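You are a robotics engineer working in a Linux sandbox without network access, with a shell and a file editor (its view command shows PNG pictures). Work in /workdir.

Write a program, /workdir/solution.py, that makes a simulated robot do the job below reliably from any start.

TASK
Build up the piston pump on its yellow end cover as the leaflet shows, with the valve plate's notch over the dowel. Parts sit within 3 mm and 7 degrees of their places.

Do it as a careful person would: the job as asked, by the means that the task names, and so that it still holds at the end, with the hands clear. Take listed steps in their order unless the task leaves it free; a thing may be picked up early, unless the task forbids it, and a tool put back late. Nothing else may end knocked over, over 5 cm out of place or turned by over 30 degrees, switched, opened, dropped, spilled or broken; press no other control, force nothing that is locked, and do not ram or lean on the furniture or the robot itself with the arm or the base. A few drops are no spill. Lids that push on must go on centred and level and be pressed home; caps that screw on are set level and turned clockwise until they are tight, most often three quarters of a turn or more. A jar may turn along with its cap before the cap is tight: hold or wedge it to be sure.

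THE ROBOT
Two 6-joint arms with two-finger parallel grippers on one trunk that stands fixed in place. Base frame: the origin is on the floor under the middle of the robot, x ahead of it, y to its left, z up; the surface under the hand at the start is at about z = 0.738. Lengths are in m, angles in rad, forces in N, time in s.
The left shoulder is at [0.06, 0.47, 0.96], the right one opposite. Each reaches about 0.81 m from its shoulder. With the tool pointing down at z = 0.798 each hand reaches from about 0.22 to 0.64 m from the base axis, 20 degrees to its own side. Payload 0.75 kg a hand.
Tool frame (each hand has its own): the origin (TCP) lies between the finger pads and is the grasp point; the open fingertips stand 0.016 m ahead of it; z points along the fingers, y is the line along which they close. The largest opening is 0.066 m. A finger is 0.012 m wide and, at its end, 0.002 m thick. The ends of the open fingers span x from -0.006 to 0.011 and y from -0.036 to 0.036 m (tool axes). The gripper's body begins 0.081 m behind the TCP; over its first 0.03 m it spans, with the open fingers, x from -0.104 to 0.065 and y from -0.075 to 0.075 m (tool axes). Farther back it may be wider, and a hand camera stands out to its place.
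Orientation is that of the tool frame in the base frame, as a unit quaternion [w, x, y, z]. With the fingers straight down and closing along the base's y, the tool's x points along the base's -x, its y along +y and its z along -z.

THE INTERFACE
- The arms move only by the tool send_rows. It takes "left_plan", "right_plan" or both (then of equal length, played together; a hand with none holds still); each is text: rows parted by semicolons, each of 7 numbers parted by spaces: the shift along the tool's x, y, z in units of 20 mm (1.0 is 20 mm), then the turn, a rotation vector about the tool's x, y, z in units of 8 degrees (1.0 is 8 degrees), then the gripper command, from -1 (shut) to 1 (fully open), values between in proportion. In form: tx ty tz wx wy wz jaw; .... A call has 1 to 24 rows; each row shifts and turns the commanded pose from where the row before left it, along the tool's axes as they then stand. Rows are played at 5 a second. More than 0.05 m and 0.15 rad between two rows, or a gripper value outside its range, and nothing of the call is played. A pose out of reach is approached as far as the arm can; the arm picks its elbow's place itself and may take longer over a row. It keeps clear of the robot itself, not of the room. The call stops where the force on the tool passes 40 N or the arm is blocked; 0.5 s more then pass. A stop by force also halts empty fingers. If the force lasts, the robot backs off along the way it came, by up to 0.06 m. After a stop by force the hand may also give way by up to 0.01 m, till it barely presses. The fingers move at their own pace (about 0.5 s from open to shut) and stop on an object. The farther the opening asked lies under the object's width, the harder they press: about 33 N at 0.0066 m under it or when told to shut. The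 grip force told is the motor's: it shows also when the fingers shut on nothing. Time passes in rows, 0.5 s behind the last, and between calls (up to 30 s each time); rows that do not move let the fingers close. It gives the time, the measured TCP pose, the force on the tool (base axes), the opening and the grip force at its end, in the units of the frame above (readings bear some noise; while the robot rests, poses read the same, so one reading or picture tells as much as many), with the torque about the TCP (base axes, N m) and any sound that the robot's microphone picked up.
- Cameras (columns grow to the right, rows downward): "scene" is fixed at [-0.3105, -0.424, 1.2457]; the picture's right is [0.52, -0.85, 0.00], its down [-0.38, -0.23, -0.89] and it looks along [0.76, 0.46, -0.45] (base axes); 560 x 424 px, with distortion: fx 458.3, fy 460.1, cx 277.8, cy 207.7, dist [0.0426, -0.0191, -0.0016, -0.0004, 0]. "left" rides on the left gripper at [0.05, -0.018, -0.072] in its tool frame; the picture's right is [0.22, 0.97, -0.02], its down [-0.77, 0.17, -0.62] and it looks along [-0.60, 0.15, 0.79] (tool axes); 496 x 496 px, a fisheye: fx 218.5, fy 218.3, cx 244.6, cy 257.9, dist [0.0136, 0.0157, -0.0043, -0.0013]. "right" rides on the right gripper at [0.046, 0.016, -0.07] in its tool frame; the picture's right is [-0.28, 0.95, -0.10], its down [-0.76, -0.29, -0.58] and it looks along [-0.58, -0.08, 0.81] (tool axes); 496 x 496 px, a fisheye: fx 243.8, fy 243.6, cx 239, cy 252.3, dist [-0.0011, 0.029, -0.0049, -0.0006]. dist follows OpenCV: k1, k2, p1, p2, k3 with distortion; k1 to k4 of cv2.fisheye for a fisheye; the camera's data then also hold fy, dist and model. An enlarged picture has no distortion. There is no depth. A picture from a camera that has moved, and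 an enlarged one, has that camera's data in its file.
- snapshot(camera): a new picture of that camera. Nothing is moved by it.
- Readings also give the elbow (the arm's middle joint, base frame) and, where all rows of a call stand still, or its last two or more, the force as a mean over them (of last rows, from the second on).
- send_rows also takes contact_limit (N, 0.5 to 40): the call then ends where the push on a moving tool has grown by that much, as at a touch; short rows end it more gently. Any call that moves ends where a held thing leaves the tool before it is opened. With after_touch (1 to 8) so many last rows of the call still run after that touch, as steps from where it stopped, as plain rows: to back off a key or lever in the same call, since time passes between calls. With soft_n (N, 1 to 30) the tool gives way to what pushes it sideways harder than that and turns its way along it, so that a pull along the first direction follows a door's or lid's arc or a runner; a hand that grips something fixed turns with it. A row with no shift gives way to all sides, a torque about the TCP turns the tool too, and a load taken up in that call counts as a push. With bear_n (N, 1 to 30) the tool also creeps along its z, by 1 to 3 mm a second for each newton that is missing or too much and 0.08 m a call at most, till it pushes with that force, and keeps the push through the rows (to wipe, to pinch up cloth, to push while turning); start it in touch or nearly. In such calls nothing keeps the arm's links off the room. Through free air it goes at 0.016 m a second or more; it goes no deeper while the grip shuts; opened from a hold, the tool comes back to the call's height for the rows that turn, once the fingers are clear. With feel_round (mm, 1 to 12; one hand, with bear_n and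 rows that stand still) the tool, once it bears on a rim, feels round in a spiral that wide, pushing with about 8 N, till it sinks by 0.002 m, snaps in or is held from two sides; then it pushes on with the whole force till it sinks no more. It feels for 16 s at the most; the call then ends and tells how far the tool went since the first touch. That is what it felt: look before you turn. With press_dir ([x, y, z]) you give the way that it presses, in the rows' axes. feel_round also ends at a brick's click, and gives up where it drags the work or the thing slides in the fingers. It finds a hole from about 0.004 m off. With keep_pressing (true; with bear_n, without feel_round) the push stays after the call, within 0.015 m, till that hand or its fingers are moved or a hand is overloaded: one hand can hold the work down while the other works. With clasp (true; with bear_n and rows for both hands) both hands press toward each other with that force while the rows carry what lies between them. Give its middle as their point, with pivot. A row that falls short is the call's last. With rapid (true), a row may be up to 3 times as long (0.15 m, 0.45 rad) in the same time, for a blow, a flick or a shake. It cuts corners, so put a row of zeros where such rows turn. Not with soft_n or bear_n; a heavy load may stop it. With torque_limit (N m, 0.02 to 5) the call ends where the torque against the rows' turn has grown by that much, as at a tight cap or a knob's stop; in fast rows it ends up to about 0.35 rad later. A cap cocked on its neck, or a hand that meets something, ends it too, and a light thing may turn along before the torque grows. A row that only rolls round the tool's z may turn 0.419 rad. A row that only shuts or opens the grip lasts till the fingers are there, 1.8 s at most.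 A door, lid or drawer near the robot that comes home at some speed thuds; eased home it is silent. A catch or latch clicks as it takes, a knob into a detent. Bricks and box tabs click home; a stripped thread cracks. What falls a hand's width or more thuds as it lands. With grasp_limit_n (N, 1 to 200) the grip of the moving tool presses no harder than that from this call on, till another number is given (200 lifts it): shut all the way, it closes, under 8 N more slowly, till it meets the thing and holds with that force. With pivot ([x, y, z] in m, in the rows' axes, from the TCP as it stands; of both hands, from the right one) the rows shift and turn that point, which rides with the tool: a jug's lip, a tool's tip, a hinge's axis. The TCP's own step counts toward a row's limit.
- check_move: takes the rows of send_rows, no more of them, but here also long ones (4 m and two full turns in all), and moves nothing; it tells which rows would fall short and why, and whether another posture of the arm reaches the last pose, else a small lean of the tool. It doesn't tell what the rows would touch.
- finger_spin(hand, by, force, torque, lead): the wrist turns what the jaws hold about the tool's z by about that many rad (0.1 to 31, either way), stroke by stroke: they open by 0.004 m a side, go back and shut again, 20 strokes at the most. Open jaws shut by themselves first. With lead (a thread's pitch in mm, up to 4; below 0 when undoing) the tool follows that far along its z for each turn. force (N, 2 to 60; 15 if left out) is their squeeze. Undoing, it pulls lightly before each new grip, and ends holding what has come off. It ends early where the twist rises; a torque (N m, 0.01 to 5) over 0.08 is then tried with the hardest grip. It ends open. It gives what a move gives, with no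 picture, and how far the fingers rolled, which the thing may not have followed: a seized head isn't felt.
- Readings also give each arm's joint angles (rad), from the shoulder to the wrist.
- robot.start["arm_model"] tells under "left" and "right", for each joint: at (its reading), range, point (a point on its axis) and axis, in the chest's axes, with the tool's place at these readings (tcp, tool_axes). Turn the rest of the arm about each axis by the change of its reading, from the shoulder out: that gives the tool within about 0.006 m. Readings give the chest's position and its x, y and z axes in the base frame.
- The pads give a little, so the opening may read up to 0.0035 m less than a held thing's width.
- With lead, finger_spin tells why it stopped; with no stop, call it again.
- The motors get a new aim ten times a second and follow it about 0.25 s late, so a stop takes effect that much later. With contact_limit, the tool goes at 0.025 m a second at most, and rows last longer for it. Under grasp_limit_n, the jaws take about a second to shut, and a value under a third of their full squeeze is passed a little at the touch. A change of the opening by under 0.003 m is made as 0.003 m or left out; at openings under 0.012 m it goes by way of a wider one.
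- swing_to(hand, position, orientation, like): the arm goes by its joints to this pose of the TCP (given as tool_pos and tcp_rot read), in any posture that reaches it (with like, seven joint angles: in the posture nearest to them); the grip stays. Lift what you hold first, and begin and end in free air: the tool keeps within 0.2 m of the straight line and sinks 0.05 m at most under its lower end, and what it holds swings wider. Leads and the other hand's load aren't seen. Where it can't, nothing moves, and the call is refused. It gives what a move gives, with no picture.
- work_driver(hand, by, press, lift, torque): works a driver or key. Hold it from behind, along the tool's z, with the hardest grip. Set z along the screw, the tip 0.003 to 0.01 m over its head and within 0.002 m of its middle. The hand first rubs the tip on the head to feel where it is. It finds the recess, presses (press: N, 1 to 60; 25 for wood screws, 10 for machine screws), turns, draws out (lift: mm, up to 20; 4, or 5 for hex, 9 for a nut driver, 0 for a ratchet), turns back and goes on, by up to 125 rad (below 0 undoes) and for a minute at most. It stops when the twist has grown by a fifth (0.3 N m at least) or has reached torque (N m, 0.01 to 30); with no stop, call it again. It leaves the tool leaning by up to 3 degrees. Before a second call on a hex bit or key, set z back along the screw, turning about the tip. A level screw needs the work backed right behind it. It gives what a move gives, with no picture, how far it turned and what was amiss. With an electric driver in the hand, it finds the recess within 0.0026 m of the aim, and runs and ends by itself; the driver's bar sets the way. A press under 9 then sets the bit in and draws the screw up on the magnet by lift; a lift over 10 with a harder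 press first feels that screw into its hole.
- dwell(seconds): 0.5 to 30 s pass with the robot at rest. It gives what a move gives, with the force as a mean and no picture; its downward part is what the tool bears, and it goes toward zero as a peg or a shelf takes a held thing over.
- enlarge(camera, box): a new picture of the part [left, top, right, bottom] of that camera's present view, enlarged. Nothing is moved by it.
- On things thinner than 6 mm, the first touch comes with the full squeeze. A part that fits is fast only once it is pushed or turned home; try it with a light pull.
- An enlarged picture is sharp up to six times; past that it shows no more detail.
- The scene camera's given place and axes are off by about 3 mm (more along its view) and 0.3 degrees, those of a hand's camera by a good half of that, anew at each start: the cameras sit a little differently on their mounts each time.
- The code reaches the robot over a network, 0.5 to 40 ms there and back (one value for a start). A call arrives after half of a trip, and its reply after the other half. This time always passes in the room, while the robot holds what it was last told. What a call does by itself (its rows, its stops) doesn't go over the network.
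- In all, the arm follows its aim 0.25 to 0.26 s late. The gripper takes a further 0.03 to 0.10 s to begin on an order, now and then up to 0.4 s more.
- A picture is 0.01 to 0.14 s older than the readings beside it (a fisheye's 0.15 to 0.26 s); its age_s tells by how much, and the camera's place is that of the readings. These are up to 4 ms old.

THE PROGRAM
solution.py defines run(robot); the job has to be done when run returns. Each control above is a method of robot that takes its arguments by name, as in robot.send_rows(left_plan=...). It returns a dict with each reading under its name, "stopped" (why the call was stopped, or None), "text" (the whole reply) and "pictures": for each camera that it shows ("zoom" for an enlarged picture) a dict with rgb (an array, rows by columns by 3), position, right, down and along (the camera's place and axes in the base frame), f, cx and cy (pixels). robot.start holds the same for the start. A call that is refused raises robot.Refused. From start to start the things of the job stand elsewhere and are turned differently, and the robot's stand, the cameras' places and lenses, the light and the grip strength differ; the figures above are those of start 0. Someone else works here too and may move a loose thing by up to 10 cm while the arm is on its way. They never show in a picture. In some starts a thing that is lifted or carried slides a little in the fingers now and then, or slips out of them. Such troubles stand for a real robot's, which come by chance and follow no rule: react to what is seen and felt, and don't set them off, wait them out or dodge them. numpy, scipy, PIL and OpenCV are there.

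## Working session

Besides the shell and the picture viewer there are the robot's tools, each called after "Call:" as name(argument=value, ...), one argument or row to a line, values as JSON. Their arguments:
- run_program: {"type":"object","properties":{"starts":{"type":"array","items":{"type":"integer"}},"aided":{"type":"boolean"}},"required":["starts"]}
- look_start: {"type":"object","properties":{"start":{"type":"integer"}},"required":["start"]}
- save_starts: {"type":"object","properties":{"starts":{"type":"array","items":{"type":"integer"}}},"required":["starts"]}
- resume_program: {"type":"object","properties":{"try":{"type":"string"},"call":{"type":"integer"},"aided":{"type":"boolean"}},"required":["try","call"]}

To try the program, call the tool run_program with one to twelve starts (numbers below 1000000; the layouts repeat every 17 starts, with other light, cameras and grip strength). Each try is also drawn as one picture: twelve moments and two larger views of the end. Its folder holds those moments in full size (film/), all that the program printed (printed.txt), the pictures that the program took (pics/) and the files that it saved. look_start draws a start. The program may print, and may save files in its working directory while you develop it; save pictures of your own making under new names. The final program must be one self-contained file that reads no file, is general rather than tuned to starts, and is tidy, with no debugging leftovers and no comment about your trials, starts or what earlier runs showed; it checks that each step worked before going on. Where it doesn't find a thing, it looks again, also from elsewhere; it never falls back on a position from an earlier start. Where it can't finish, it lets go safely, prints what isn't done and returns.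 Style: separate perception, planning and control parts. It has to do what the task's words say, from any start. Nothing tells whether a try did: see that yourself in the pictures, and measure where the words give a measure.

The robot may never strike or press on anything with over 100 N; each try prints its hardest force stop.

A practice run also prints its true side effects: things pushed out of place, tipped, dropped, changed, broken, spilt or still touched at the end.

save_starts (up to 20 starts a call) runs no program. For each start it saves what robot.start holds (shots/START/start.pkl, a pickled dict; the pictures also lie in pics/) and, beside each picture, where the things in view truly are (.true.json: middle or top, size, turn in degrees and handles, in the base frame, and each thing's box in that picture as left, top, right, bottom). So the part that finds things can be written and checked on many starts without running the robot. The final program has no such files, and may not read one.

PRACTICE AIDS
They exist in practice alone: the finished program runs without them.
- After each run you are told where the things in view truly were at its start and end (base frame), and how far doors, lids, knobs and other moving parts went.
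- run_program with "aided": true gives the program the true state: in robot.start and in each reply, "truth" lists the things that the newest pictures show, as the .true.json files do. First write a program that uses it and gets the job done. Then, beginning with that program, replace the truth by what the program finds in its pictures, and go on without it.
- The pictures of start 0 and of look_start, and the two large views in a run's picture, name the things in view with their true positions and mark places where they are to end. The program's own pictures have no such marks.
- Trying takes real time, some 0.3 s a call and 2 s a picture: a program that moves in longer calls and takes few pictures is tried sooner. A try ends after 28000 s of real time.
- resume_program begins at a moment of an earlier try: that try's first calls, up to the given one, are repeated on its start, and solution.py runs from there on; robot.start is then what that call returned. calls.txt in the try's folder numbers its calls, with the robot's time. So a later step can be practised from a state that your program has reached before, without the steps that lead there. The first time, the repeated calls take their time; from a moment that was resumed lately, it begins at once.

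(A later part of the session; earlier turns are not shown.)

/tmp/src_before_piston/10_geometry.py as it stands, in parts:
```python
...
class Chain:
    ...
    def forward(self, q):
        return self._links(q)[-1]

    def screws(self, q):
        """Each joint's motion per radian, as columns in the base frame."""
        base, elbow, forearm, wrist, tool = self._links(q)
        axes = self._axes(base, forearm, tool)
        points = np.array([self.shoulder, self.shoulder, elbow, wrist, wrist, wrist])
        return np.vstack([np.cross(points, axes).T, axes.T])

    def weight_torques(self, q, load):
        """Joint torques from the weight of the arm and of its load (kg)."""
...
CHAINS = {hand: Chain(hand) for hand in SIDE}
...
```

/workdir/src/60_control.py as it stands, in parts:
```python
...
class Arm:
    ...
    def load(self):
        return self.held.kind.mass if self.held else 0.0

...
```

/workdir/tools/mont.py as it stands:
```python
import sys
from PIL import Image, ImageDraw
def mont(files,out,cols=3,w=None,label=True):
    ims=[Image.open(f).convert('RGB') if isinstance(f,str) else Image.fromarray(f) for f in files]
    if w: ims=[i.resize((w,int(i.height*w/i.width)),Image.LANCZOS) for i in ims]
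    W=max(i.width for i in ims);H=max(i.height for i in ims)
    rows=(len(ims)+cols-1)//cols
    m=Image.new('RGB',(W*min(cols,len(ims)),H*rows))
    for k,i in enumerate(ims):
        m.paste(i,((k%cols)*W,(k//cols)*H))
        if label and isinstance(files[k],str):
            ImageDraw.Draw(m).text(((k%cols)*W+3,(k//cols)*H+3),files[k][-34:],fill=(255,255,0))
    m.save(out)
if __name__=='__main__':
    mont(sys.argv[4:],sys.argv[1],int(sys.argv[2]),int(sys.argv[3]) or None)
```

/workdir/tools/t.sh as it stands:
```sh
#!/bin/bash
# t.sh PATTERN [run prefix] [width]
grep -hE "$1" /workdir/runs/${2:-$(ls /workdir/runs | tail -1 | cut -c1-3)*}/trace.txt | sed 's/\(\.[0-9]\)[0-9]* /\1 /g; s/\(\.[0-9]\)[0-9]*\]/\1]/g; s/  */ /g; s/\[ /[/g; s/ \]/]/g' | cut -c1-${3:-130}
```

Call:
run_program(
  starts=[0,3,5,6,7,8,9,11,12,14,15,16],
)

```text
start 0: the program ran to its end; ended at 372 s after 343 calls; force stops 0; side effects: us pump barrel is still touched; picture: runs/040_start0/film.png
truly, at the start (base frame, m): valve plate middle [0.4, 0.194, 0.759], turned 22.0 degrees; cylinder barrel middle [0.671, 0.183, 0.759], turned -27.0 degrees; barrel spring middle [0.501, 0.265, 0.752], turned 157.0 degrees; ball guide middle [0.595, 0.38, 0.745], turned 25.0 degrees; retainer plate middle [0.38, 0.108, 0.758], turned 76.0 degrees; drive shaft middle [0.417, -0.388, 0.806], turned -79.0 degrees; thrust plate middle [0.421, 0.279, 0.76], turned -1.0 degrees; pump piston middle [0.282, -0.06, 0.765], turned -112.0 degrees; pump piston middle [0.252, -0.28, 0.765], turned -88.0 degrees; pump piston middle [0.362, -0.353, 0.769], turned -48.0 degrees; pump piston middle [0.263, -0.355, 0.765], turned -37.0 degrees; pump piston middle [0.536, -0.181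, 0.765], turned -76.0 degrees; pump piston middle [0.397, -0.164, 0.765], turned -95.0 degrees; pump piston middle [0.411, -0.347, 0.769], turned 35.0 degrees; parts board middle [0.447, 0.183, 0.748], turned -104.0 degrees; pump end cover middle [0.456, -0.071, 0.757], turned -120.0 degrees
truly, at the end (base frame, m): valve plate middle [0.456, -0.07, 0.773], turned -121.0 degrees; cylinder barrel middle [0.642, 0.195, 0.762], turned -28.0 degrees; barrel spring middle [0.501, 0.265, 0.752], turned 157.0 degrees; ball guide middle [0.595, 0.38, 0.745], turned 25.0 degrees; retainer plate middle [0.38, 0.108, 0.758], turned 76.0 degrees; drive shaft middle [0.456, -0.071, 0.812], turned -47.0 degrees; thrust plate middle [0.421, 0.279, 0.76], turned -1.0 degrees; pump piston middle [0.282, -0.06, 0.765], turned -112.0 degrees; pump piston middle [0.252, -0.28, 0.765], turned -88.0 degrees; pump piston middle [0.361, -0.352, 0.769], turned -48.0 degrees; pump piston middle [0.263, -0.355, 0.765], turned -37.0 degrees; pump piston middle [0.536, -0.181, 0.765], turned -76.0 degrees; pump piston middle [0.397, -0.164, 0.765], turned -95.0 degrees; pump piston middle [0.41, -0.346, 0.769], turned 35.0 degrees; parts board middle [0.447, 0.183, 0.748], turned -104.0 degrees; piston block middle [0.383, -0.328, 0.752], turned -83.0 degrees
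Stopped('stopped in row 5 (left hand): the arm was blocked; the commanded pose is now the measured one')
)
    ~~~~~~~~~~^^^^^^
  File "solution.py", line 2078, in f
    r=old(*a,**k)
  File "solution.py", line 1432, in _send
    raise Stopped(reply["stopped"] or "the arm cannot go there")
<run_path>.Stopped: stopped in row 5 (left hand): the arm was blocked; the commanded pose is now the measured one

start 3: the program ran to its end; ended at 1365 s after 1295 calls; force stops 0; side effects: none; picture: runs/040_start3/film.png
truly, at the start (base frame, m): valve plate middle [0.409, 0.213, 0.767], turned 133.0 degrees; cylinder barrel middle [0.534, 0.191, 0.776], turned 143.0 degrees; barrel spring middle [0.335, 0.102, 0.751], turned -169.0 degrees; ball guide middle [0.558, 0.344, 0.762], turned -39.0 degrees; retainer plate middle [0.422, 0.299, 0.766], turned 62.0 degrees; drive shaft middle [0.445, -0.307, 0.814], turned -83.0 degrees; thrust plate middle [0.437, 0.386, 0.768], turned -44.0 degrees; pump piston middle [0.321, -0.093, 0.773], turned 8.0 degrees; pump piston middle [0.411, -0.215, 0.777], turned -136.0 degrees; pump piston middle [0.332, -0.216, 0.773], turned 153.0 degrees; pump piston middle [0.531, -0.364, 0.773], turned -16.0 degrees; pump piston middle [0.552, -0.014, 0.773], turned -3.0 degrees; pump piston middle [0.573, -0.14, 0.773], turned -121.0 degrees; pump piston middle [0.55, -0.233, 0.773], turned 113.0 degrees; pump end cover middle [0.449, 0.012, 0.764], turned -74.0 degrees; parts board middle [0.47, 0.292, 0.756], turned -99.0 degrees
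truly, at the end (base frame, m): valve plate middle [0.45, 0.011, 0.781], turned -76.0 degrees; cylinder barrel middle [0.449, 0.011, 0.807], turned 177.0 degrees; barrel spring middle [0.449, 0.012, 0.835], turned -136.0 degrees; ball guide middle [0.449, 0.011, 0.849], turned -40.0 degrees; retainer plate middle [0.449, 0.011, 0.851], turned 72.0 degrees; drive shaft middle [0.449, 0.011, 0.82], turned -148.0 degrees; thrust plate middle [0.45, 0.011, 0.865], turned -112.0 degrees; pump piston middle [0.442, 0.029, 0.832], turned -149.0 degrees; pump piston middle [0.43, 0.017, 0.832], turned 127.0 degrees; pump piston middle [0.459, 0.028, 0.832], turned 167.0 degrees; pump piston middle [0.448, -0.008, 0.831], turned 0.0 degrees; pump piston middle [0.468, 0.014, 0.832], turned -20.0 degrees; pump piston middle [0.464, -0.002, 0.832], turned -176.0 degrees; parts board middle [0.47, 0.292, 0.756], turned -100.0 degrees; piston block middle [0.432, -0.24, 0.76], turned -100.0 degrees
Lost('the ball guide is no longer where it was')
UNVERIFIED piston
UNVERIFIED piston

start 5: the program ran to its end; ended at 642 s after 538 calls; force stops 0; side effects: us pump retainer is still touched; us piston6 is still touched; picture: runs/040_start5/film.png
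truly, at the start (base frame, m): valve plate middle [0.325, 0.175, 0.757], turned -170.0 degrees; cylinder barrel middle [0.34, -0.086, 0.757], turned -158.0 degrees; barrel spring middle [0.569, 0.177, 0.741], turned -95.0 degrees; ball guide middle [0.386, 0.387, 0.752], turned -169.0 degrees; retainer plate middle [0.319, 0.264, 0.756], turned 117.0 degrees; drive shaft middle [0.534, -0.327, 0.804], turned -52.0 degrees; thrust plate middle [0.315, 0.351, 0.758], turned -155.0 degrees; pump piston middle [0.401, -0.271, 0.763], turned 53.0 degrees; pump piston middle [0.326, -0.292, 0.763], turned 10.0 degrees; pump piston middle [0.357, -0.329, 0.763], turned 136.0 degrees; pump piston middle [0.414, -0.376, 0.763], turned -3.0 degrees; pump piston middle [0.403, -0.148, 0.763], turned 180.0 degrees; pump piston middle [0.53, -0.243, 0.767], turned -157.0 degrees; pump piston middle [0.68, -0.278, 0.763], turned 122.0 degrees; parts board middle [0.368, 0.266, 0.746], turned -87.0 degrees; pump end cover middle [0.483, -0.006, 0.754], turned -80.0 degrees
truly, at the end (base frame, m): valve plate middle [0.483, -0.006, 0.771], turned -80.0 degrees; cylinder barrel middle [0.484, -0.006, 0.797], turned -131.0 degrees; barrel spring middle [0.484, -0.006, 0.825], turned -92.0 degrees; ball guide middle [0.485, -0.006, 0.839], turned 130.0 degrees; retainer plate middle [0.485, -0.007, 0.841], turned 127.0 degrees; drive shaft middle [0.484, -0.006, 0.81], turned -45.0 degrees; thrust plate middle [0.315, 0.351, 0.758], turned -155.0 degrees; pump piston middle [0.401, -0.271, 0.763], turned 53.0 degrees; pump piston middle [0.326, -0.292, 0.763], turned 10.0 degrees; pump piston middle [0.357, -0.329, 0.763], turned 136.0 degrees; pump piston middle [0.414, -0.376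, 0.763], turned -3.0 degrees; pump piston middle [0.403, -0.148, 0.763], turned 180.0 degrees; pump piston middle [0.477, -0.053, 0.934], turned -151.0 degrees; pump piston middle [0.68, -0.278, 0.763], turned 122.0 degrees; pump end cover middle [0.483, -0.006, 0.754], turned -80.0 degrees; leaflet middle [0.729, 0.028, 0.868], turned -81.0 degrees
Failed('the piston cannot be made out in the fingers')
  r=old(*a,**k)
  File "solution.py", line 1935, in insert
    self.check_hold(arm)
    ~~~~~~~~~~~~~~~^^^^^
  File "solution.py", line 1917, in check_hold
    raise Failed(f"the {arm.held.kind.name} cannot be made out in the fingers")
<run_path>.Failed: the piston cannot be made out in the fingers

start 6: the program ran to its end; ended at 372 s after 310 calls; force stops 0; side effects: none; picture: runs/040_start6/film.png
truly, at the start (base frame, m): valve plate middle [0.332, 0.149, 0.77], turned -123.0 degrees; cylinder barrel middle [0.523, 0.415, 0.77], turned -133.0 degrees; barrel spring middle [0.46, 0.132, 0.763], turned -96.0 degrees; ball guide middle [0.535, 0.187, 0.756], turned -146.0 degrees; retainer plate middle [0.315, 0.235, 0.768], turned -56.0 degrees; drive shaft middle [0.523, -0.304, 0.817], turned -2.0 degrees; thrust plate middle [0.297, 0.322, 0.771], turned 46.0 degrees; pump piston middle [0.35, -0.009, 0.775], turned -81.0 degrees; pump piston middle [0.338, -0.127, 0.775], turned -38.0 degrees; pump piston middle [0.344, -0.267, 0.775], turned 119.0 degrees; pump piston middle [0.56, -0.389, 0.775], turned -72.0 degrees; pump piston middle [0.609, -0.031, 0.775], turned 28.0 degrees; pump piston middle [0.591, -0.142, 0.775], turned 30.0 degrees; pump piston middle [0.609, -0.231, 0.775], turned -24.0 degrees; pump end cover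 middle [0.475, -0.008, 0.767], turned -60.0 degrees; parts board middle [0.361, 0.245, 0.758], turned -79.0 degrees
truly, at the end (base frame, m): valve plate middle [0.475, -0.008, 0.784], turned -60.0 degrees; cylinder barrel middle [0.475, -0.008, 0.81], turned 150.0 degrees; barrel spring middle [0.459, 0.132, 0.763], turned -97.0 degrees; ball guide middle [0.535, 0.187, 0.756], turned -146.0 degrees; retainer plate middle [0.315, 0.235, 0.768], turned -56.0 degrees; drive shaft middle [0.475, -0.008, 0.823], turned 14.0 degrees; thrust plate middle [0.297, 0.322, 0.771], turned 46.0 degrees; pump piston middle [0.35, -0.009, 0.775], turned -81.0 degrees; pump piston middle [0.338, -0.127, 0.775], turned -38.0 degrees; pump piston middle [0.344, -0.267, 0.775], turned 119.0 degrees; pump piston middle [0.56, -0.389, 0.775], turned -72.0 degrees; pump piston middle [0.609, -0.031, 0.775], turned 28.0 degrees; pump piston middle [0.591, -0.142, 0.775], turned 30.0 degrees; pump piston middle [0.609, -0.231, 0.775], turned -24.0 degrees; pump end cover middle [0.475, -0.008, 0.767], turned -60.0 degrees; piston block middle [0.487, -0.246, 0.763], turned -79.0 degrees
Failed('no way to fit the spring')
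mble()
    ~~~~~~~~~~~~^^
  File "solution.py", line 2029, in assemble
    self.fit(kind)
    ~~~~~~~~^^^^^^
  File "solution.py", line 2078, in f
    r=old(*a,**k)
  File "solution.py", line 1994, in fit
    raise Failed(f"no way to fit the {kind.name}")
<run_path>.Failed: no way to fit the spring

start 7: the program ran to its end; ended at 186 s after 175 calls; force stops 0; side effects: none; picture: runs/040_start7/film.png
truly, at the start (base frame, m): valve plate middle [0.444, 0.083, 0.764], turned 96.0 degrees; cylinder barrel middle [0.579, 0.1, 0.773], turned 24.0 degrees; barrel spring middle [0.339, -0.061, 0.748], turned 131.0 degrees; ball guide middle [0.32, 0.175, 0.75], turned -171.0 degrees; retainer plate middle [0.433, 0.17, 0.762], turned 93.0 degrees; drive shaft middle [0.514, -0.389, 0.811], turned -68.0 degrees; thrust plate middle [0.422, 0.257, 0.765], turned 63.0 degrees; pump piston middle [0.337, -0.097, 0.769], turned 75.0 degrees; pump piston middle [0.456, -0.31, 0.773], turned 119.0 degrees; pump piston middle [0.374, -0.337, 0.769], turned -86.0 degrees; pump piston middle [0.533, -0.475, 0.769], turned 144.0 degrees; pump piston middle [0.53, -0.236, 0.769], turned 100.0 degrees; pump piston middle [0.506, -0.305, 0.773], turned -66.0 degrees; pump piston middle [0.602, -0.316, 0.769], turned -28.0 degrees; parts board middle [0.48, 0.176, 0.752], turned -83.0 degrees; piston block middle [0.483, -0.329, 0.757], turned -85.0 degrees
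truly, at the end (base frame, m): valve plate middle [0.444, 0.083, 0.764], turned 96.0 degrees; cylinder barrel middle [0.579, 0.1, 0.773], turned 24.0 degrees; barrel spring middle [0.339, -0.061, 0.748], turned 131.0 degrees; ball guide middle [0.32, 0.175, 0.75], turned -171.0 degrees; retainer plate middle [0.433, 0.17, 0.762], turned 93.0 degrees; drive shaft middle [0.514, -0.389, 0.811], turned -68.0 degrees; thrust plate middle [0.422, 0.257, 0.765], turned 63.0 degrees; pump piston middle [0.337, -0.097, 0.769], turned 75.0 degrees; pump piston middle [0.456, -0.31, 0.773], turned 119.0 degrees; pump piston middle [0.374, -0.337, 0.769], turned -86.0 degrees; pump piston middle [0.533, -0.475, 0.769], turned 144.0 degrees; pump piston middle [0.53, -0.236, 0.769], turned 100.0 degrees; pump piston middle [0.506, -0.305, 0.773], turned -66.0 degrees; pump piston middle [0.602, -0.316, 0.769], turned -28.0 degrees; piston block middle [0.483, -0.329, 0.757], turned -85.0 degrees; parts board middle [0.48, 0.176, 0.752], turned -83.0 degrees
Failed('no way to fit the valve plate')
)
    ~~~~~~~~~~~~^^
  File "solution.py", line 2029, in assemble
    self.fit(kind)
    ~~~~~~~~^^^^^^
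  File "solution.py", line 2078, in f
    r=old(*a,**k)
  File "solution.py", line 1994, in fit
    raise Failed(f"no way to fit the {kind.name}")
<run_path>.Failed: no way to fit the valve plate

start 8: the program ran to its end; ended at 884 s after 752 calls; force stops 0; side effects: us pump retainer is still touched; picture: runs/040_start8/film.png
truly, at the start (base frame, m): valve plate middle [0.318, 0.069, 0.758], turned 165.0 degrees; cylinder barrel middle [0.295, 0.353, 0.758], turned -167.0 degrees; barrel spring middle [0.337, 0.129, 0.751], turned -56.0 degrees; ball guide middle [0.583, 0.195, 0.744], turned -78.0 degrees; retainer plate middle [0.281, 0.148, 0.756], turned 120.0 degrees; drive shaft middle [0.709, -0.261, 0.805], turned 48.0 degrees; thrust plate middle [0.246, 0.229, 0.759], turned 142.0 degrees; pump piston middle [0.555, -0.328, 0.763], turned -10.0 degrees; pump piston middle [0.541, -0.245, 0.763], turned -139.0 degrees; pump piston middle [0.596, -0.403, 0.763], turned 15.0 degrees; pump piston middle [0.719, -0.377, 0.763], turned -145.0 degrees; pump piston middle [0.643, 0.007, 0.763], turned 97.0 degrees; pump piston middle [0.658, -0.194, 0.767], turned -132.0 degrees; pump piston middle [0.612, -0.367, 0.763], turned 118.0 degrees; parts board middle [0.326, 0.169, 0.746], turned -66.0 degrees; pump end cover middle [0.558, -0.027, 0.755], turned -58.0 degrees
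truly, at the end (base frame, m): valve plate middle [0.558, -0.027, 0.772], turned -58.0 degrees; cylinder barrel middle [0.558, -0.028, 0.798], turned 168.0 degrees; barrel spring middle [0.557, -0.027, 0.826], turned -170.0 degrees; ball guide middle [0.557, -0.029, 0.84], turned 160.0 degrees; retainer plate middle [0.558, -0.029, 0.842], turned 8.0 degrees; drive shaft middle [0.558, -0.028, 0.811], turned 53.0 degrees; thrust plate middle [0.245, 0.228, 0.759], turned 142.0 degrees; pump piston middle [0.555, -0.328, 0.763], turned -10.0 degrees; pump piston middle [0.551, -0.048, 0.846], turned -155.0 degrees; pump piston middle [0.54, -0.036, 0.823], turned -31.0 degrees; pump piston middle [0.719, -0.377, 0.763], turned -145.0 degrees; pump piston middle [0.643, 0.007, 0.763], turned 97.0 degrees; pump piston middle [0.656, -0.194, 0.767], turned -133.0 degrees; pump piston middle [0.54, -0.019, 0.823], turned 48.0 degrees; pump end cover middle [0.558, -0.027, 0.755], turned -58.0 degrees; piston block middle [0.649, -0.226, 0.751], turned -53.0 degrees
Stopped('stopped in row 1 (right hand): the held thing left the tool; the commanded pose is now the measured one')
~~~~~~^^^^^^
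  File "solution.py", line 2078, in f
    r=old(*a,**k)
  File "solution.py", line 1432, in _send
    raise Stopped(reply["stopped"] or "the arm cannot go there")
<run_path>.Stopped: stopped in row 1 (right hand): the held thing left the tool; the commanded pose is now the measured one

start 9: the program ran to its end; ended at 1299 s after 1205 calls; force stops 0; side effects: none; picture: runs/040_start9/film.png
truly, at the start (base frame, m): valve plate middle [0.439, 0.145, 0.76], turned 166.0 degrees; cylinder barrel middle [0.633, 0.245, 0.76], turned 88.0 degrees; barrel spring middle [0.337, 0.169, 0.744], turned 169.0 degrees; ball guide middle [0.512, 0.106, 0.755], turned 152.0 degrees; retainer plate middle [0.454, 0.232, 0.758], turned 69.0 degrees; drive shaft middle [0.375, -0.369, 0.807], turned -148.0 degrees; thrust plate middle [0.469, 0.318, 0.761], turned 117.0 degrees; pump piston middle [0.347, -0.051, 0.765], turned -46.0 degrees; pump piston middle [0.294, -0.116, 0.765], turned 174.0 degrees; pump piston middle [0.266, -0.354, 0.765], turned -142.0 degrees; pump piston middle [0.316, -0.435, 0.765], turned 62.0 degrees; pump piston middle [0.466, -0.203, 0.765], turned -172.0 degrees; pump piston middle [0.576, -0.306, 0.765], turned 136.0 degrees; pump piston middle [0.465, -0.252, 0.765], turned 68.0 degrees; piston block middle [0.365, -0.302, 0.753], turned -103.0 degrees; pump end cover middle [0.47, -0.038, 0.757], turned -105.0 degrees
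truly, at the end (base frame, m): valve plate middle [0.47, -0.039, 0.774], turned -106.0 degrees; cylinder barrel middle [0.471, -0.039, 0.8], turned 117.0 degrees; barrel spring middle [0.47, -0.039, 0.828], turned -123.0 degrees; ball guide middle [0.471, -0.039, 0.842], turned -178.0 degrees; retainer plate middle [0.47, -0.039, 0.844], turned 64.0 degrees; drive shaft middle [0.47, -0.038, 0.813], turned -167.0 degrees; thrust plate middle [0.471, -0.039, 0.857], turned 107.0 degrees; pump piston middle [0.49, -0.039, 0.825], turned 24.0 degrees; pump piston middle [0.453, -0.03, 0.825], turned 48.0 degrees; pump piston middle [0.466, -0.058, 0.824], turned 168.0 degrees; pump piston middle [0.453, -0.047, 0.825], turned 2.0 degrees; pump piston middle [0.483, -0.023, 0.825], turned -39.0 degrees; pump piston middle [0.483, -0.054, 0.825], turned -129.0 degrees; pump piston middle [0.466, -0.02, 0.825], turned -81.0 degrees; piston block middle [0.364, -0.302, 0.753], turned -103.0 degrees; parts board middle [0.498, 0.225, 0.748], turned -99.0 degrees
UNVERIFIED piston
UNVERIFIED piston
UNVERIFIED piston
UNVERIFIED piston

start 11: the program ran to its end; ended at 559 s after 482 calls; force stops 0; side effects: none; picture: runs/040_start11/film.png
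truly, at the start (base frame, m): valve plate middle [0.352, 0.124, 0.765], turned -170.0 degrees; cylinder barrel middle [0.577, 0.126, 0.765], turned 85.0 degrees; barrel spring middle [0.553, 0.224, 0.749], turned -180.0 degrees; ball guide middle [0.32, 0.017, 0.751], turned -100.0 degrees; retainer plate middle [0.339, 0.211, 0.764], turned -70.0 degrees; drive shaft middle [0.397, -0.289, 0.812], turned 139.0 degrees; thrust plate middle [0.324, 0.297, 0.766], turned 137.0 degrees; pump piston middle [0.375, -0.087, 0.771], turned 31.0 degrees; pump piston middle [0.354, -0.201, 0.775], turned 149.0 degrees; pump piston middle [0.442, -0.352, 0.771], turned -116.0 degrees; pump piston middle [0.559, -0.412, 0.771], turned 162.0 degrees; pump piston middle [0.573, -0.029, 0.771], turned -28.0 degrees; pump piston middle [0.637, -0.079, 0.771], turned -142.0 degrees; pump piston middle [0.6, -0.185, 0.771], turned -67.0 degrees; piston block middle [0.377, -0.224, 0.758], turned -95.0 degrees; parts board middle [0.385, 0.218, 0.754], turned -81.0 degrees
truly, at the end (base frame, m): valve plate middle [0.473, -0.039, 0.779], turned -90.0 degrees; cylinder barrel middle [0.474, -0.039, 0.805], turned 65.0 degrees; barrel spring middle [0.474, -0.039, 0.833], turned 136.0 degrees; ball guide middle [0.474, -0.04, 0.847], turned -125.0 degrees; retainer plate middle [0.476, -0.041, 0.854], turned -37.0 degrees; drive shaft middle [0.474, -0.039, 0.819], turned 168.0 degrees; thrust plate middle [0.324, 0.297, 0.766], turned 137.0 degrees; pump piston middle [0.375, -0.087, 0.771], turned 31.0 degrees; pump piston middle [0.355, -0.201, 0.775], turned 150.0 degrees; pump piston middle [0.442, -0.352, 0.771], turned -116.0 degrees; pump piston middle [0.559, -0.412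, 0.771], turned 162.0 degrees; pump piston middle [0.573, -0.029, 0.771], turned -28.0 degrees; pump piston middle [0.637, -0.079, 0.771], turned -142.0 degrees; pump piston middle [0.6, -0.185, 0.771], turned -67.0 degrees; pump end cover middle [0.473, -0.039, 0.763], turned -90.0 degrees; piston block middle [0.378, -0.224, 0.758], turned -94.0 degrees
UNVERIFIED retainer plate
Failed('the retainer plate cannot be made out on the pump')
stand_by
    self._come()
    ~~~~~~~~~~^^
  File "solution.py", line 1776, in _come
    self._look()
    ~~~~~~~~~~^^
  File "solution.py", line 1751, in _look
    raise Failed("the retainer plate cannot be made out on the pump")
<run_path>.Failed: the retainer plate cannot be made out on the pump

start 12: the program ran to its end; ended at 1271 s after 1186 calls; force stops 0; side effects: us pump retainer is still touched; us piston4 is still touched; picture: runs/040_start12/film.png
truly, at the start (base frame, m): valve plate middle [0.494, 0.344, 0.76], turned 134.0 degrees; cylinder barrel middle [0.351, -0.022, 0.76], turned 12.0 degrees; barrel spring middle [0.581, 0.144, 0.753], turned 172.0 degrees; ball guide middle [0.351, 0.229, 0.746], turned -80.0 degrees; retainer plate middle [0.519, 0.17, 0.759], turned 98.0 degrees; drive shaft middle [0.506, -0.372, 0.807], turned -135.0 degrees; thrust plate middle [0.507, 0.257, 0.761], turned -68.0 degrees; pump piston middle [0.342, -0.105, 0.766], turned 109.0 degrees; pump piston middle [0.401, -0.105, 0.766], turned -124.0 degrees; pump piston middle [0.453, -0.332, 0.77], turned -39.0 degrees; pump piston middle [0.383, -0.337, 0.766], turned -147.0 degrees; pump piston middle [0.58, -0.082, 0.766], turned 161.0 degrees; pump piston middle [0.559, -0.147, 0.766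], turned 10.0 degrees; pump piston middle [0.503, -0.33, 0.77], turned -29.0 degrees; parts board middle [0.554, 0.263, 0.749], turned -82.0 degrees; pump end cover middle [0.501, -0.009, 0.758], turned -91.0 degrees
truly, at the end (base frame, m): valve plate middle [0.501, -0.009, 0.774], turned -93.0 degrees; cylinder barrel middle [0.502, -0.01, 0.8], turned 83.0 degrees; barrel spring middle [0.501, -0.01, 0.828], turned -65.0 degrees; ball guide middle [0.502, -0.01, 0.842], turned 55.0 degrees; retainer plate middle [0.502, -0.01, 0.845], turned -178.0 degrees; drive shaft middle [0.501, -0.01, 0.813], turned -120.0 degrees; thrust plate middle [0.508, 0.255, 0.761], turned -66.0 degrees; pump piston middle [0.482, -0.007, 0.828], turned -28.0 degrees; pump piston middle [0.509, 0.008, 0.825], turned 23.0 degrees; pump piston middle [0.492, 0.007, 0.825], turned 168.0 degrees; pump piston middle [0.497, -0.025, 0.922], turned -138.0 degrees; pump piston middle [0.488, -0.023, 0.825], turned 118.0 degrees; pump piston middle [0.52, -0.004, 0.825], turned 144.0 degrees; pump piston middle [0.506, -0.329, 0.77], turned -28.0 degrees; pump end cover middle [0.501, -0.009, 0.758], turned -92.0 degrees; parts board middle [0.556, 0.263, 0.749], turned -81.0 degrees
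Failed('the retainer plate sits tight on its spigot')
Failed('the piston does not go in')
le()
    ~~~~~~~~~~~~^^
  File "solution.py", line 2029, in assemble
    self.fit(kind)
    ~~~~~~~~^^^^^^
  File "solution.py", line 2078, in f
    r=old(*a,**k)
  File "solution.py", line 1999, in fit
    raise Failed(f"the {kind.name} does not go in")
<run_path>.Failed: the piston does not go in

start 14: the program ran to its end; ended at 970 s after 913 calls; force stops 0; side effects: us pump retainer is still touched; us piston4 is still touched; picture: runs/040_start14/film.png
truly, at the start (base frame, m): valve plate middle [0.354, 0.099, 0.765], turned 105.0 degrees; cylinder barrel middle [0.332, -0.113, 0.765], turned -101.0 degrees; barrel spring middle [0.415, 0.127, 0.758], turned 5.0 degrees; ball guide middle [0.591, 0.284, 0.751], turned 67.0 degrees; retainer plate middle [0.359, 0.186, 0.764], turned 82.0 degrees; drive shaft middle [0.486, -0.352, 0.812], turned -131.0 degrees; thrust plate middle [0.365, 0.275, 0.766], turned 46.0 degrees; pump piston middle [0.328, -0.242, 0.771], turned 97.0 degrees; pump piston middle [0.329, -0.334, 0.771], turned 79.0 degrees; pump piston middle [0.351, -0.287, 0.771], turned 5.0 degrees; pump piston middle [0.345, -0.422, 0.771], turned -77.0 degrees; pump piston middle [0.415, -0.178, 0.771], turned -154.0 degrees; pump piston middle [0.537, -0.147, 0.771], turned 83.0 degrees; pump piston middle [0.562, -0.26, 0.771], turned -127.0 degrees; parts board middle [0.407, 0.184, 0.754], turned -93.0 degrees; pump end cover middle [0.482, -0.041, 0.762], turned -85.0 degrees
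truly, at the end (base frame, m): valve plate middle [0.482, -0.041, 0.779], turned -86.0 degrees; cylinder barrel middle [0.481, -0.041, 0.805], turned 67.0 degrees; barrel spring middle [0.481, -0.042, 0.833], turned 179.0 degrees; ball guide middle [0.48, -0.042, 0.847], turned -145.0 degrees; retainer plate middle [0.48, -0.042, 0.85], turned -41.0 degrees; drive shaft middle [0.481, -0.042, 0.818], turned -173.0 degrees; thrust plate middle [0.365, 0.275, 0.766], turned 46.0 degrees; pump piston middle [0.328, -0.242, 0.771], turned 97.0 degrees; pump piston middle [0.329, -0.334, 0.771], turned 79.0 degrees; pump piston middle [0.351, -0.287, 0.771], turned 5.0 degrees; pump piston middle [0.474, -0.062, 0.927], turned -38.0 degrees; pump piston middle [0.463, -0.034, 0.83], turned 83.0 degrees; pump piston middle [0.476, -0.023, 0.831], turned -70.0 degrees; pump piston middle [0.462, -0.05, 0.854], turned -167.0 degrees; pump end cover middle [0.482, -0.041, 0.762], turned -85.0 degrees; parts board middle [0.407, 0.184, 0.754], turned -93.0 degrees
UNVERIFIED piston
Failed('the piston does not go in')
le()
    ~~~~~~~~~~~~^^
  File "solution.py", line 2029, in assemble
    self.fit(kind)
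    ~~~~~~~~^^^^^^
  File "solution.py", line 2078, in f
    r=old(*a,**k)
  File "solution.py", line 1999, in fit
    raise Failed(f"the {kind.name} does not go in")
<run_path>.Failed: the piston does not go in

start 15: the program ran to its end; ended at 226 s after 214 calls; force stops 0; side effects: us pump plate is still touched; picture: runs/040_start15/film.png
truly, at the start (base frame, m): valve plate middle [0.345, 0.037, 0.753], turned -37.0 degrees; cylinder barrel middle [0.562, 0.061, 0.753], turned 4.0 degrees; barrel spring middle [0.315, 0.319, 0.737], turned 141.0 degrees; ball guide middle [0.534, 0.29, 0.739], turned 99.0 degrees; retainer plate middle [0.328, 0.123, 0.752], turned 94.0 degrees; drive shaft middle [0.571, -0.392, 0.8], turned -81.0 degrees; thrust plate middle [0.308, 0.209, 0.754], turned 122.0 degrees; pump piston middle [0.405, -0.116, 0.759], turned -150.0 degrees; pump piston middle [0.527, -0.183, 0.759], turned 6.0 degrees; pump piston middle [0.378, -0.276, 0.759], turned 66.0 degrees; pump piston middle [0.415, -0.36, 0.759], turned 171.0 degrees; pump piston middle [0.559, -0.188, 0.759], turned 105.0 degrees; pump piston middle [0.627, -0.246, 0.759], turned 64.0 degrees; pump piston middle [0.661, -0.19, 0.759], turned -154.0 degrees; parts board middle [0.374, 0.133, 0.742], turned -78.0 degrees; pump end cover middle [0.502, -0.083, 0.75], turned -66.0 degrees
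truly, at the end (base frame, m): valve plate middle [0.503, -0.082, 0.789], turned -66.0 degrees; cylinder barrel middle [0.562, 0.061, 0.753], turned 4.0 degrees; barrel spring middle [0.315, 0.319, 0.737], turned 141.0 degrees; ball guide middle [0.534, 0.29, 0.739], turned 99.0 degrees; retainer plate middle [0.327, 0.122, 0.752], turned 94.0 degrees; drive shaft middle [0.571, -0.392, 0.8], turned -81.0 degrees; thrust plate middle [0.308, 0.208, 0.754], turned 121.0 degrees; pump piston middle [0.405, -0.116, 0.759], turned -150.0 degrees; pump piston middle [0.527, -0.183, 0.759], turned 6.0 degrees; pump piston middle [0.378, -0.276, 0.759], turned 66.0 degrees; pump piston middle [0.415, -0.36, 0.759], turned 171.0 degrees; pump piston middle [0.559, -0.188, 0.759], turned 105.0 degrees; pump piston middle [0.627, -0.246, 0.759], turned 64.0 degrees; pump piston middle [0.661, -0.19, 0.759], turned -154.0 degrees; pump end cover middle [0.502, -0.083, 0.75], turned -66.0 degrees; piston block middle [0.531, -0.338, 0.746], turned -76.0 degrees
Failed('the valve plate does not go in')
    ~~~~~~~~~~~~^^
  File "solution.py", line 2029, in assemble
    self.fit(kind)
    ~~~~~~~~^^^^^^
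  File "solution.py", line 2078, in f
    r=old(*a,**k)
  File "solution.py", line 1999, in fit
    raise Failed(f"the {kind.name} does not go in")
<run_path>.Failed: the valve plate does not go in

start 16: the program ran to its end; ended at 467 s after 411 calls; force stops 0; side effects: none; picture: runs/040_start16/film.png
truly, at the start (base frame, m): valve plate middle [0.423, 0.176, 0.758], turned 169.0 degrees; cylinder barrel middle [0.517, 0.299, 0.767], turned -1.0 degrees; barrel spring middle [0.686, 0.199, 0.742], turned 116.0 degrees; ball guide middle [0.423, -0.001, 0.744], turned 75.0 degrees; retainer plate middle [0.441, 0.09, 0.756], turned -77.0 degrees; drive shaft middle [0.614, -0.35, 0.805], turned 74.0 degrees; thrust plate middle [0.406, 0.262, 0.759], turned -1.0 degrees; pump piston middle [0.453, -0.236, 0.763], turned -79.0 degrees; pump piston middle [0.544, -0.281, 0.767], turned -9.0 degrees; pump piston middle [0.457, -0.337, 0.763], turned -145.0 degrees; pump piston middle [0.445, -0.44, 0.763], turned -77.0 degrees; pump piston middle [0.623, -0.038, 0.763], turned -154.0 degrees; pump piston middle [0.593, -0.268, 0.767], turned -6.0 degrees; pump piston middle [0.661, -0.185, 0.763], turned 21.0 degrees; parts board middle [0.47, 0.185, 0.746], turned -79.0 degrees; pump end cover middle [0.541, -0.049, 0.755], turned -76.0 degrees
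truly, at the end (base frame, m): valve plate middle [0.541, -0.049, 0.772], turned -76.0 degrees; cylinder barrel middle [0.542, -0.05, 0.798], turned -76.0 degrees; barrel spring middle [0.543, -0.05, 0.826], turned 94.0 degrees; ball guide middle [0.423, -0.001, 0.744], turned 75.0 degrees; retainer plate middle [0.441, 0.09, 0.756], turned -79.0 degrees; drive shaft middle [0.542, -0.05, 0.811], turned 103.0 degrees; thrust plate middle [0.406, 0.262, 0.759], turned -1.0 degrees; pump piston middle [0.453, -0.236, 0.763], turned -79.0 degrees; pump piston middle [0.543, -0.281, 0.767], turned -10.0 degrees; pump piston middle [0.457, -0.337, 0.763], turned -145.0 degrees; pump piston middle [0.445, -0.44, 0.763], turned -77.0 degrees; pump piston middle [0.623, -0.038, 0.763], turned -154.0 degrees; pump piston middle [0.591, -0.269, 0.767], turned -7.0 degrees; pump piston middle [0.661, -0.185, 0.763], turned 21.0 degrees; pump end cover middle [0.541, -0.049, 0.755], turned -76.0 degrees; parts board middle [0.47, 0.186, 0.746], turned -79.0 degrees
Failed('no way to fit the ball guide')
()
    ~~~~~~~~~~~~^^
  File "solution.py", line 2029, in assemble
    self.fit(kind)
    ~~~~~~~~^^^^^^
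  File "solution.py", line 2078, in f
    r=old(*a,**k)
  File "solution.py", line 1994, in fit
    raise Failed(f"no way to fit the {kind.name}")
<run_path>.Failed: no way to fit the ball guide
```

```bash
cd /workdir; for s in 0 3 5 6 7 8 9 11 12 14 15 16; do echo -n "$s: "; grep END runs/040_start$s/trace.txt; done; tools/t.sh . 040_start0 150 | awk '/CHECKPOINT cylinder/{f=1} f' | head -50
```

```text
0:  343  372/360 END real 360 cpu 16
3: 1295 1365/2955 END real 2955 cpu 40
5:  538  642/767 END real 767 cpu 21
6:  310  372/370 END real 370 cpu 17
7:  175  186/186 END real 186 cpu 16
8:  752  884/1277 END real 1277 cpu 27
9: 1205 1299/2748 END real 2748 cpu 38
11:  482  559/590 END real 590 cpu 20
12: 1186 1271/2722 END real 2722 cpu 39
14:  913  970/1982 END real 1982 cpu 32
15:  214  226/231 END real 231 cpu 13
16:  411  467/468 END real 468 cpu 18
 314 323/318 CHECKPOINT cylinder barrel
 314 323/318 PICK cylinder barrel [670.8 178.4 780.6] left lean 39 head -37 -> -79 cost 0.6 real 318 cpu 16
 316 332/324 follow [398.6 -403.2 982.6] [-3.1 -0.1 -2.4]
 318 342/331 follow [662.7 184.6 821.6] [2.8 3.4 2.0]
 318 342/331 open 66.0 -> 65.7
 321 344/332 fit l cylinder barrel q0.9 [0.2 1.1 -1.2] [-0.1 0.1 0.1]
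 321 344/332 rec cylinder barrel [671.7 179.2 780.1] -27.4 dz -0.2
 322 345/333 follow [663.6 185.3 805.0] [0.6 3.8 -0.9]
 322 345/333 open 66.0 -> 65.7
 325 346/335 fit l cylinder barrel q1.0 [0.0 0.1 0.3] [-0.3 0.1 -0.1]
 325 346/335 rec cylinder barrel [672.0 179.4 780.4] -27.5 dz 0.0
 326 347/335 step [-2.1 -0.1 0.8] [0.3 -0.0 0.2] f 2.4
 327 348/336 step [0.3 -2.3 0.8] [-0.1 -0.8 0.3] f 2.1
 328 349/337 step [-1.7 -1.4 -3.4] [-0.1 -0.1 0.4] f 2.0
 329 351/338 step [0.1 -1.6 -2.2] [-0.0 -0.2 0.2] f -4.3
 330 352/338 step [-2.8 -0.9 -1.7] [-0.0 0.4 0.3] f -4.3
 331 353/339 step [0.5 -0.3 3.1] [0.2 0.1 0.2] f 2.3
 332 354/340 step [0.3 -1.1 1.3] [-0.0 -0.0 -0.2] f 2.4
 333 355/340 step [0.7 -1.4 1.4] [-0.1 -0.1 -0.2] f 2.7
 334 356/341 step [0.6 -0.6 -1.3] [-0.0 0.8 -0.1] f 2.6
 335 357/342 step [-0.2 0.7 -3.1] [-0.1 0.4 -0.0] f 2.9
 336 359/343 step [-1.2 0.8 -4.9] [-0.2 0.2 -0.0] f 3.0
 336 359/343 LOWER -1.4 f 2.6 -> 3.0
 337 361/345 open 55.0 -> 57.8
 338 362/346 open 0.0 -> 57.8
 339 364/349 step [-5.6 3.1 -10.2] [-0.1 -1.1 -0.1] f -8.4
 340 366/352 step [-6.9 3.7 -15.0] [-0.0 -2.8 -0.9] f -10.1
 341 370/356 step [-12.9 5.4 -31.1] [-0.6 -3.2 -0.4] f -14.0
 342 372/359 REPLY stopped in row 5 (left hand): the arm was blocked; the commanded pose is now the measured one []
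 342 372/359 TROUBLE stopped in row 5 (left hand): the arm was blocked; the commanded pose is now the measured one
 343 372/360 Traceback (most recent call last):
 File "solution.py", line 2124, in run
 try: _run(_Robot(robot))
 ~~~~^^^^^^^^^^^^^^^
 File "solution.py", line 2050, in run
 job.assemble()
 ~~~~~~~~~~~~^^
 File "solution.py", line 2029, in assemble
 self.fit(kind)
 ~~~~~~~~^^^^^^
 File "solution.py", line 2078, in f
 r=old(*a,**k)
 File "solution.py", line 1998, in fit
 if not any(self.insert(arm, plan.place_heading) for _ in range(3)):
 ~~~^^^^^^^^^^^^^^^^^^^^^^^^^^^^^^^^^^^^^^^^^^^^^^^^^^^^^^^^
 File "solution.py", line 1998, in <genexpr>
 if not any(self.insert(arm, plan.place_heading) for _ in range(3)):
 ~~~~~~~~~~~^^^^^^^^^^^^^^^^^^^^^^^^^
 File "solution.py", line 2078, in f
 r=old(*a,**k)
```

```bash
cd /workdir; cat tools/lib.py | head -40; cat > tools/j.py <<'E'
import sys,pickle,numpy as np
np.set_printoptions(precision=1,suppress=True,linewidth=200)
from tools.lib import *
run,lo,hi=sys.argv[1],int(sys.argv[2]),int(sys.argv[3])
L=pickle.load(open(f'runs/{run}/log.pkl','rb'))
for e in L['log']:
    if e['t']=='send' and lo<=e['call']<=hi:
        print(e['call'],e['hand'][0],'q',np.round(e['joints'],2).tolist(),'lead mrad',(e['aim']-e['joints'])*1e3,'ft',e['ft'][:3])
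E
python3 tools/j.py 040_start0 334 343; tail -3 runs/040_start0/calls.txt | cut -c1-300
```

```text
import os; os.environ.setdefault('OMP_NUM_THREADS','1'); os.environ.setdefault('OPENBLAS_NUM_THREADS','1')
import glob,sys,pickle,time
sys.path.insert(0,'/workdir/tools')
from mont import mont
for _f in sorted(glob.glob('/workdir/src/[0-8]*.py')): exec(compile(open(_f).read(),_f,'exec'))
np.set_printoptions(precision=2,suppress=True,linewidth=200)
def overlay(view,kind,pose,text=None):
    im=view.rgb.copy();c=view.clear
    im[(cv2.dilate(c,None)-c)>0]=(0,255,255)
    if pose is not None:
        for u in view.lens.project(apply(pose,kind.edges[:,:3])):
            if abs(u).max()<3000: cv2.circle(im,(int(round(u[0]*16)),int(round(u[1]*16))),14,(255,0,255),-1,cv2.LINE_AA,4)
    if text: cv2.putText(im,text,(4,20),0,.65,(0,0,0),4);cv2.putText(im,text,(4,20),0,.65,(255,255,0),2)
    return im
334 l q [0.36, 0.94, 1.11, 0.46, 0.46, 2.63] lead mrad [ -7.4   -0.45  18.9   -3.15 -16.39  -9.07] ft [ 1.1 -1.5  2.6]
335 l q [0.36, 0.96, 1.1, 0.47, 0.46, 2.62] lead mrad [ -6.41  -1.37  10.94  -5.34 -15.46  -4.79] ft [-2.9  0.6  2.9]
336 l q [0.36, 0.98, 1.11, 0.49, 0.44, 2.6] lead mrad [ -7.05  -3.46  11.    -3.05 -15.23  -6.46] ft [-3.4  1.4  3. ]
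337 l q [0.36, 0.98, 1.11, 0.49, 0.43, 2.59] lead mrad [-6.59 -4.14  8.88 -6.71 -6.55  2.03] ft [-6.1  1.2  2.2]
338 l q [0.36, 0.98, 1.11, 0.49, 0.43, 2.59] lead mrad [-6.62 -3.98  8.54 -6.76 -6.26  2.06] ft [-2.5  0.5  2.2]
339 l q [0.36, 0.97, 1.13, 0.47, 0.44, 2.61] lead mrad [ -4.86 -43.83   5.17  -5.31  -5.31   3.41] ft [10.  -3.3 -8.4]
340 l q [0.36, 0.96, 1.1, 0.41, 0.5, 2.69] lead mrad [  5.23 -49.26 -16.5   -5.4   -9.75   1.69] ft [ -2.1   0.8 -10.1]
341 l q [0.36, 0.96, 1.13, 0.44, 0.49, 2.65] lead mrad [ -5.14 -73.42   5.39  -1.33 -17.78  -5.21] ft [ 17.8  -6.8 -14. ]
343 l q [0.36, 0.93, 1.13, 0.35, 0.62, 2.74] lead mrad [ 0.05 -0.15  0.26 -0.    0.1   0.01] ft [ 1.9 -0.4 -2.5]
341 370.0 s send_rows
342 371.8 s send_rows
343 372.5 s send_rows
```

```bash
cd /workdir; cat > /tmp/a.py <<'E'
from tools.lib import *
rows=[]
for f in sorted(glob.glob('runs/0[14][0-9]_*/log.pkl')):
    L=pickle.load(open(f,'rb'));prev={}
    for e in L['log']:
        if e['t']!='send' or 'ft' not in e: continue
        h=e['hand'];p=prev.get(h);prev[h]=e
        if p is None: continue
        c=CHAINS[h];w=c.weight_torques(e['joints'],e['load']);T=c.forward(e['joints'])
        ft=e['ft'];tau=c.screws(e['joints']).T@np.r_[ft[:3],ft[3:]+np.cross(T[:3,3],ft[:3])]
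        lead=e['aim']-e['joints']
        if lead[1]<-0.015 and e['aim'][1]<p['aim'][1]: rows.append((w[1],e['load'],f[5:16],e['call'],lead[1]*1e3,tau[1],(e['joints']-p['joints'])[1]*1e3))
rows.sort(key=lambda r:-r[0])
for r in rows[:24]: print('%.2f load %.2f %s %d lead %.0f tau %.2f moved %.0f'%r)
for r in [r for r in rows if r[1]<.3][:8]: print('%.2f load %.2f %s %d lead %.0f tau %.2f moved %.0f'%r)
E
python3 /tmp/a.py
```

```text
12.32 load 0.50 040_start16 325 lead -21 tau 3.07 moved 4
12.31 load 0.50 040_start16 327 lead -24 tau 2.42 moved 1
12.23 load 0.50 040_start8/ 300 lead -26 tau 2.61 moved 1
12.21 load 0.50 040_start8/ 301 lead -28 tau 3.24 moved -0
11.96 load 0.50 040_start0/ 340 lead -49 tau 7.03 moved -5
11.94 load 0.50 040_start0/ 339 lead -44 tau 3.45 moved -15
11.93 load 0.50 018_start1/ 297 lead -17 tau 2.40 moved 1
11.91 load 0.50 018_start1/ 298 lead -21 tau 2.11 moved 0
11.90 load 0.50 018_start1/ 299 lead -24 tau 2.77 moved 0
11.87 load 0.50 040_start0/ 341 lead -73 tau 5.71 moved -6
11.77 load 0.50 040_start11 281 lead -17 tau 2.61 moved 1
11.55 load 0.50 040_start11 262 lead -23 tau 2.54 moved 2
11.30 load 0.50 040_start5/ 241 lead -48 tau 6.62 moved -11
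11.28 load 0.50 040_start5/ 240 lead -50 tau 4.53 moved -8
11.24 load 0.50 040_start5/ 242 lead -51 tau 4.99 moved -28
11.22 load 0.50 018_start5/ 256 lead -17 tau 2.50 moved 0
11.22 load 0.50 040_start5/ 255 lead -53 tau 3.97 moved -6
11.20 load 0.50 018_start5/ 257 lead -18 tau 2.87 moved 0
11.19 load 0.50 040_start5/ 258 lead -55 tau 4.24 moved -9
11.19 load 0.50 018_start5/ 245 lead -49 tau 6.52 moved -14
11.18 load 0.50 018_start5/ 244 lead -51 tau 4.55 moved -28
11.18 load 0.50 040_start5/ 267 lead -18 tau 4.51 moved 0
11.10 load 0.50 040_start9/ 243 lead -41 tau 4.72 moved -7
11.09 load 0.50 040_start6/ 284 lead -42 tau 4.74 moved 1
9.81 load 0.17 040_start8/ 234 lead -38 tau 2.62 moved -25
9.79 load 0.17 040_start8/ 231 lead -45 tau 2.01 moved -15
9.76 load 0.17 040_start8/ 232 lead -47 tau 3.37 moved -8
9.51 load 0.10 040_start0/ 242 lead -30 tau 1.93 moved -1
9.51 load 0.10 040_start0/ 237 lead -28 tau 2.74 moved 0
9.48 load 0.10 018_start1/ 201 lead -19 tau 0.46 moved -2
9.48 load 0.10 040_start0/ 232 lead -32 tau 1.12 moved 0
9.47 load 0.10 040_start0/ 238 lead -33 tau 0.56 moved -1
```

```bash
cd /workdir; cat > /tmp/a.py <<'E'
from tools.lib import *
for f,lo,hi in (('040_start16',308,330),('040_start0',336,343),('040_start5',238,243),('040_start5',253,259)):
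    L=pickle.load(open('runs/%s/log.pkl'%f,'rb'));prev={}
    print(f)
    for e in L['log']:
        if e['t']!='send' or 'ft' not in e: continue
        h=e['hand'];p=prev.get(h);prev[h]=e
        if p is None or not lo<=e['call']<=hi: continue
        c=CHAINS[h];w=c.weight_torques(e['joints'],e['load']);T=c.forward(e['joints'])
        ft=e['ft'];tau=c.screws(e['joints']).T@np.r_[ft[:3],ft[3:]+np.cross(T[:3,3],ft[:3])]
        lead=e['aim']-e['joints']
        print(e['call'],h[0],'w',w[1:3],'lead',np.round(lead[1:3]*1e3),'tau',tau[1:3],'moved',np.round((e['joints']-p['joints'])[1:3]*1e3))
E
python3 /tmp/a.py
```

```text
040_start16
308 l w [7.04 2.31] lead [10.  4.] tau [-1.35 -0.9 ] moved [6. 0.]
309 l w [7.04 2.3 ] lead [8. 4.] tau [-1.02 -0.35] moved [ 2. -0.]
310 l w [7.04 2.3 ] lead [8. 4.] tau [-0.68 -0.16] moved [0. 0.]
311 l w [9.23 3.38] lead [-31.  -1.] tau [4.28 0.25] moved [-14.   7.]
312 l w [9.19 3.46] lead [-33.  -4.] tau [4.31 0.83] moved [-25.   1.]
313 l w [9.16 3.55] lead [-33.  -3.] tau [4.14 0.64] moved [-25.   0.]
314 l w [9.01 3.82] lead [-36.  -9.] tau [4.67 2.62] moved [-82.  -9.]
315 l w [10.86  5.5 ] lead [ -7. -21.] tau [4.31 4.99] moved [  33. -386.]
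316 l w [10.86  5.5 ] lead [ -7. -21.] tau [3.67 4.48] moved [ 0. -0.]
320 l w [12.25  5.77] lead [ -7. -29.] tau [5.05 5.37] moved [ 247. -443.]
321 l w [12.26  5.78] lead [ -8. -25.] tau [4.83 5.26] moved [ 1. -3.]
322 l w [12.26  5.78] lead [ -8. -25.] tau [5.01 5.26] moved [0. 0.]
324 l w [12.31  5.78] lead [ -7. -25.] tau [4.54 5.03] moved [ 12. -24.]
325 l w [12.32  5.78] lead [-21.   4.] tau [3.07 1.68] moved [ 4. 12.]
326 l w [12.32  5.78] lead [-20.   3.] tau [3.43 1.85] moved [0. 0.]
327 l w [12.31  5.76] lead [-24.   2.] tau [2.42 0.81] moved [ 1. 18.]
328 l w [12.3   5.76] lead [-21.   6.] tau [3.9  1.72] moved [ 0. 12.]
329 l w [12.31  5.76] lead [-17.   7.] tau [3.14 1.8 ] moved [1. 6.]
330 l w [12.3   5.75] lead [-15.   5.] tau [2.37 1.2 ] moved [-0.  4.]
040_start0
336 l w [8.76 3.22] lead [-3. 11.] tau [-1.21  0.07] moved [21.  0.]
337 l w [8.76 3.22] lead [-4.  9.] tau [-0.46  0.88] moved [1. 2.]
338 l w [8.76 3.22] lead [-4.  9.] tau [-0.97 -0.05] moved [-0.  0.]
339 l w [11.94  5.05] lead [-44.   5.] tau [ 3.45 -0.18] moved [-15.  20.]
340 l w [11.96  5.08] lead [-49. -16.] tau [7.03 4.47] moved [ -5. -27.]
341 l w [11.87  5.01] lead [-73.   5.] tau [ 5.71 -0.57] moved [-6. 30.]
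343 l w [11.68  4.91] lead [-0.  0.] tau [1.37 0.42] moved [-26.  -3.]
040_start5
238 l w [8.33 3.02] lead [ 1. -1.] tau [-0.27  0.85] moved [ 1. -2.]
239 l w [8.33 3.02] lead [ 1. -1.] tau [-0.24  0.94] moved [0. 0.]
240 l w [11.28  4.68] lead [-50.   5.] tau [4.53 0.23] moved [-8.  6.]
241 l w [11.3   4.73] lead [-48. -16.] tau [6.62 3.66] moved [-11. -24.]
242 l w [11.24  4.78] lead [-51.  10.] tau [4.99 0.53] moved [-28.  18.]
243 l w [11.06  5.04] lead [-50. -11.] tau [6.17 3.43] moved [-107.  -36.]
040_start5
253 l w [11.24  5.43] lead [-16.  -4.] tau [5.21 5.82] moved [13. -2.]
254 l w [11.25  5.43] lead [-15.  -2.] tau [4.32 4.89] moved [ 4. -3.]
255 l w [11.22  5.42] lead [-53.  14.] tau [ 3.97 -0.54] moved [-6. 35.]
256 l w [11.22  5.43] lead [-50.  14.] tau [ 3.06 -0.71] moved [-0.  1.]
257 l w [11.25  5.46] lead [-48.  -9.] tau [5.81 3.58] moved [  1. -50.]
258 l w [11.19  5.44] lead [-55.  17.] tau [ 4.24 -0.25] moved [-9. 43.]
259 l w [11.18  5.43] lead [-49.  12.] tau [ 3.83 -0.16] moved [-1.  8.]
```

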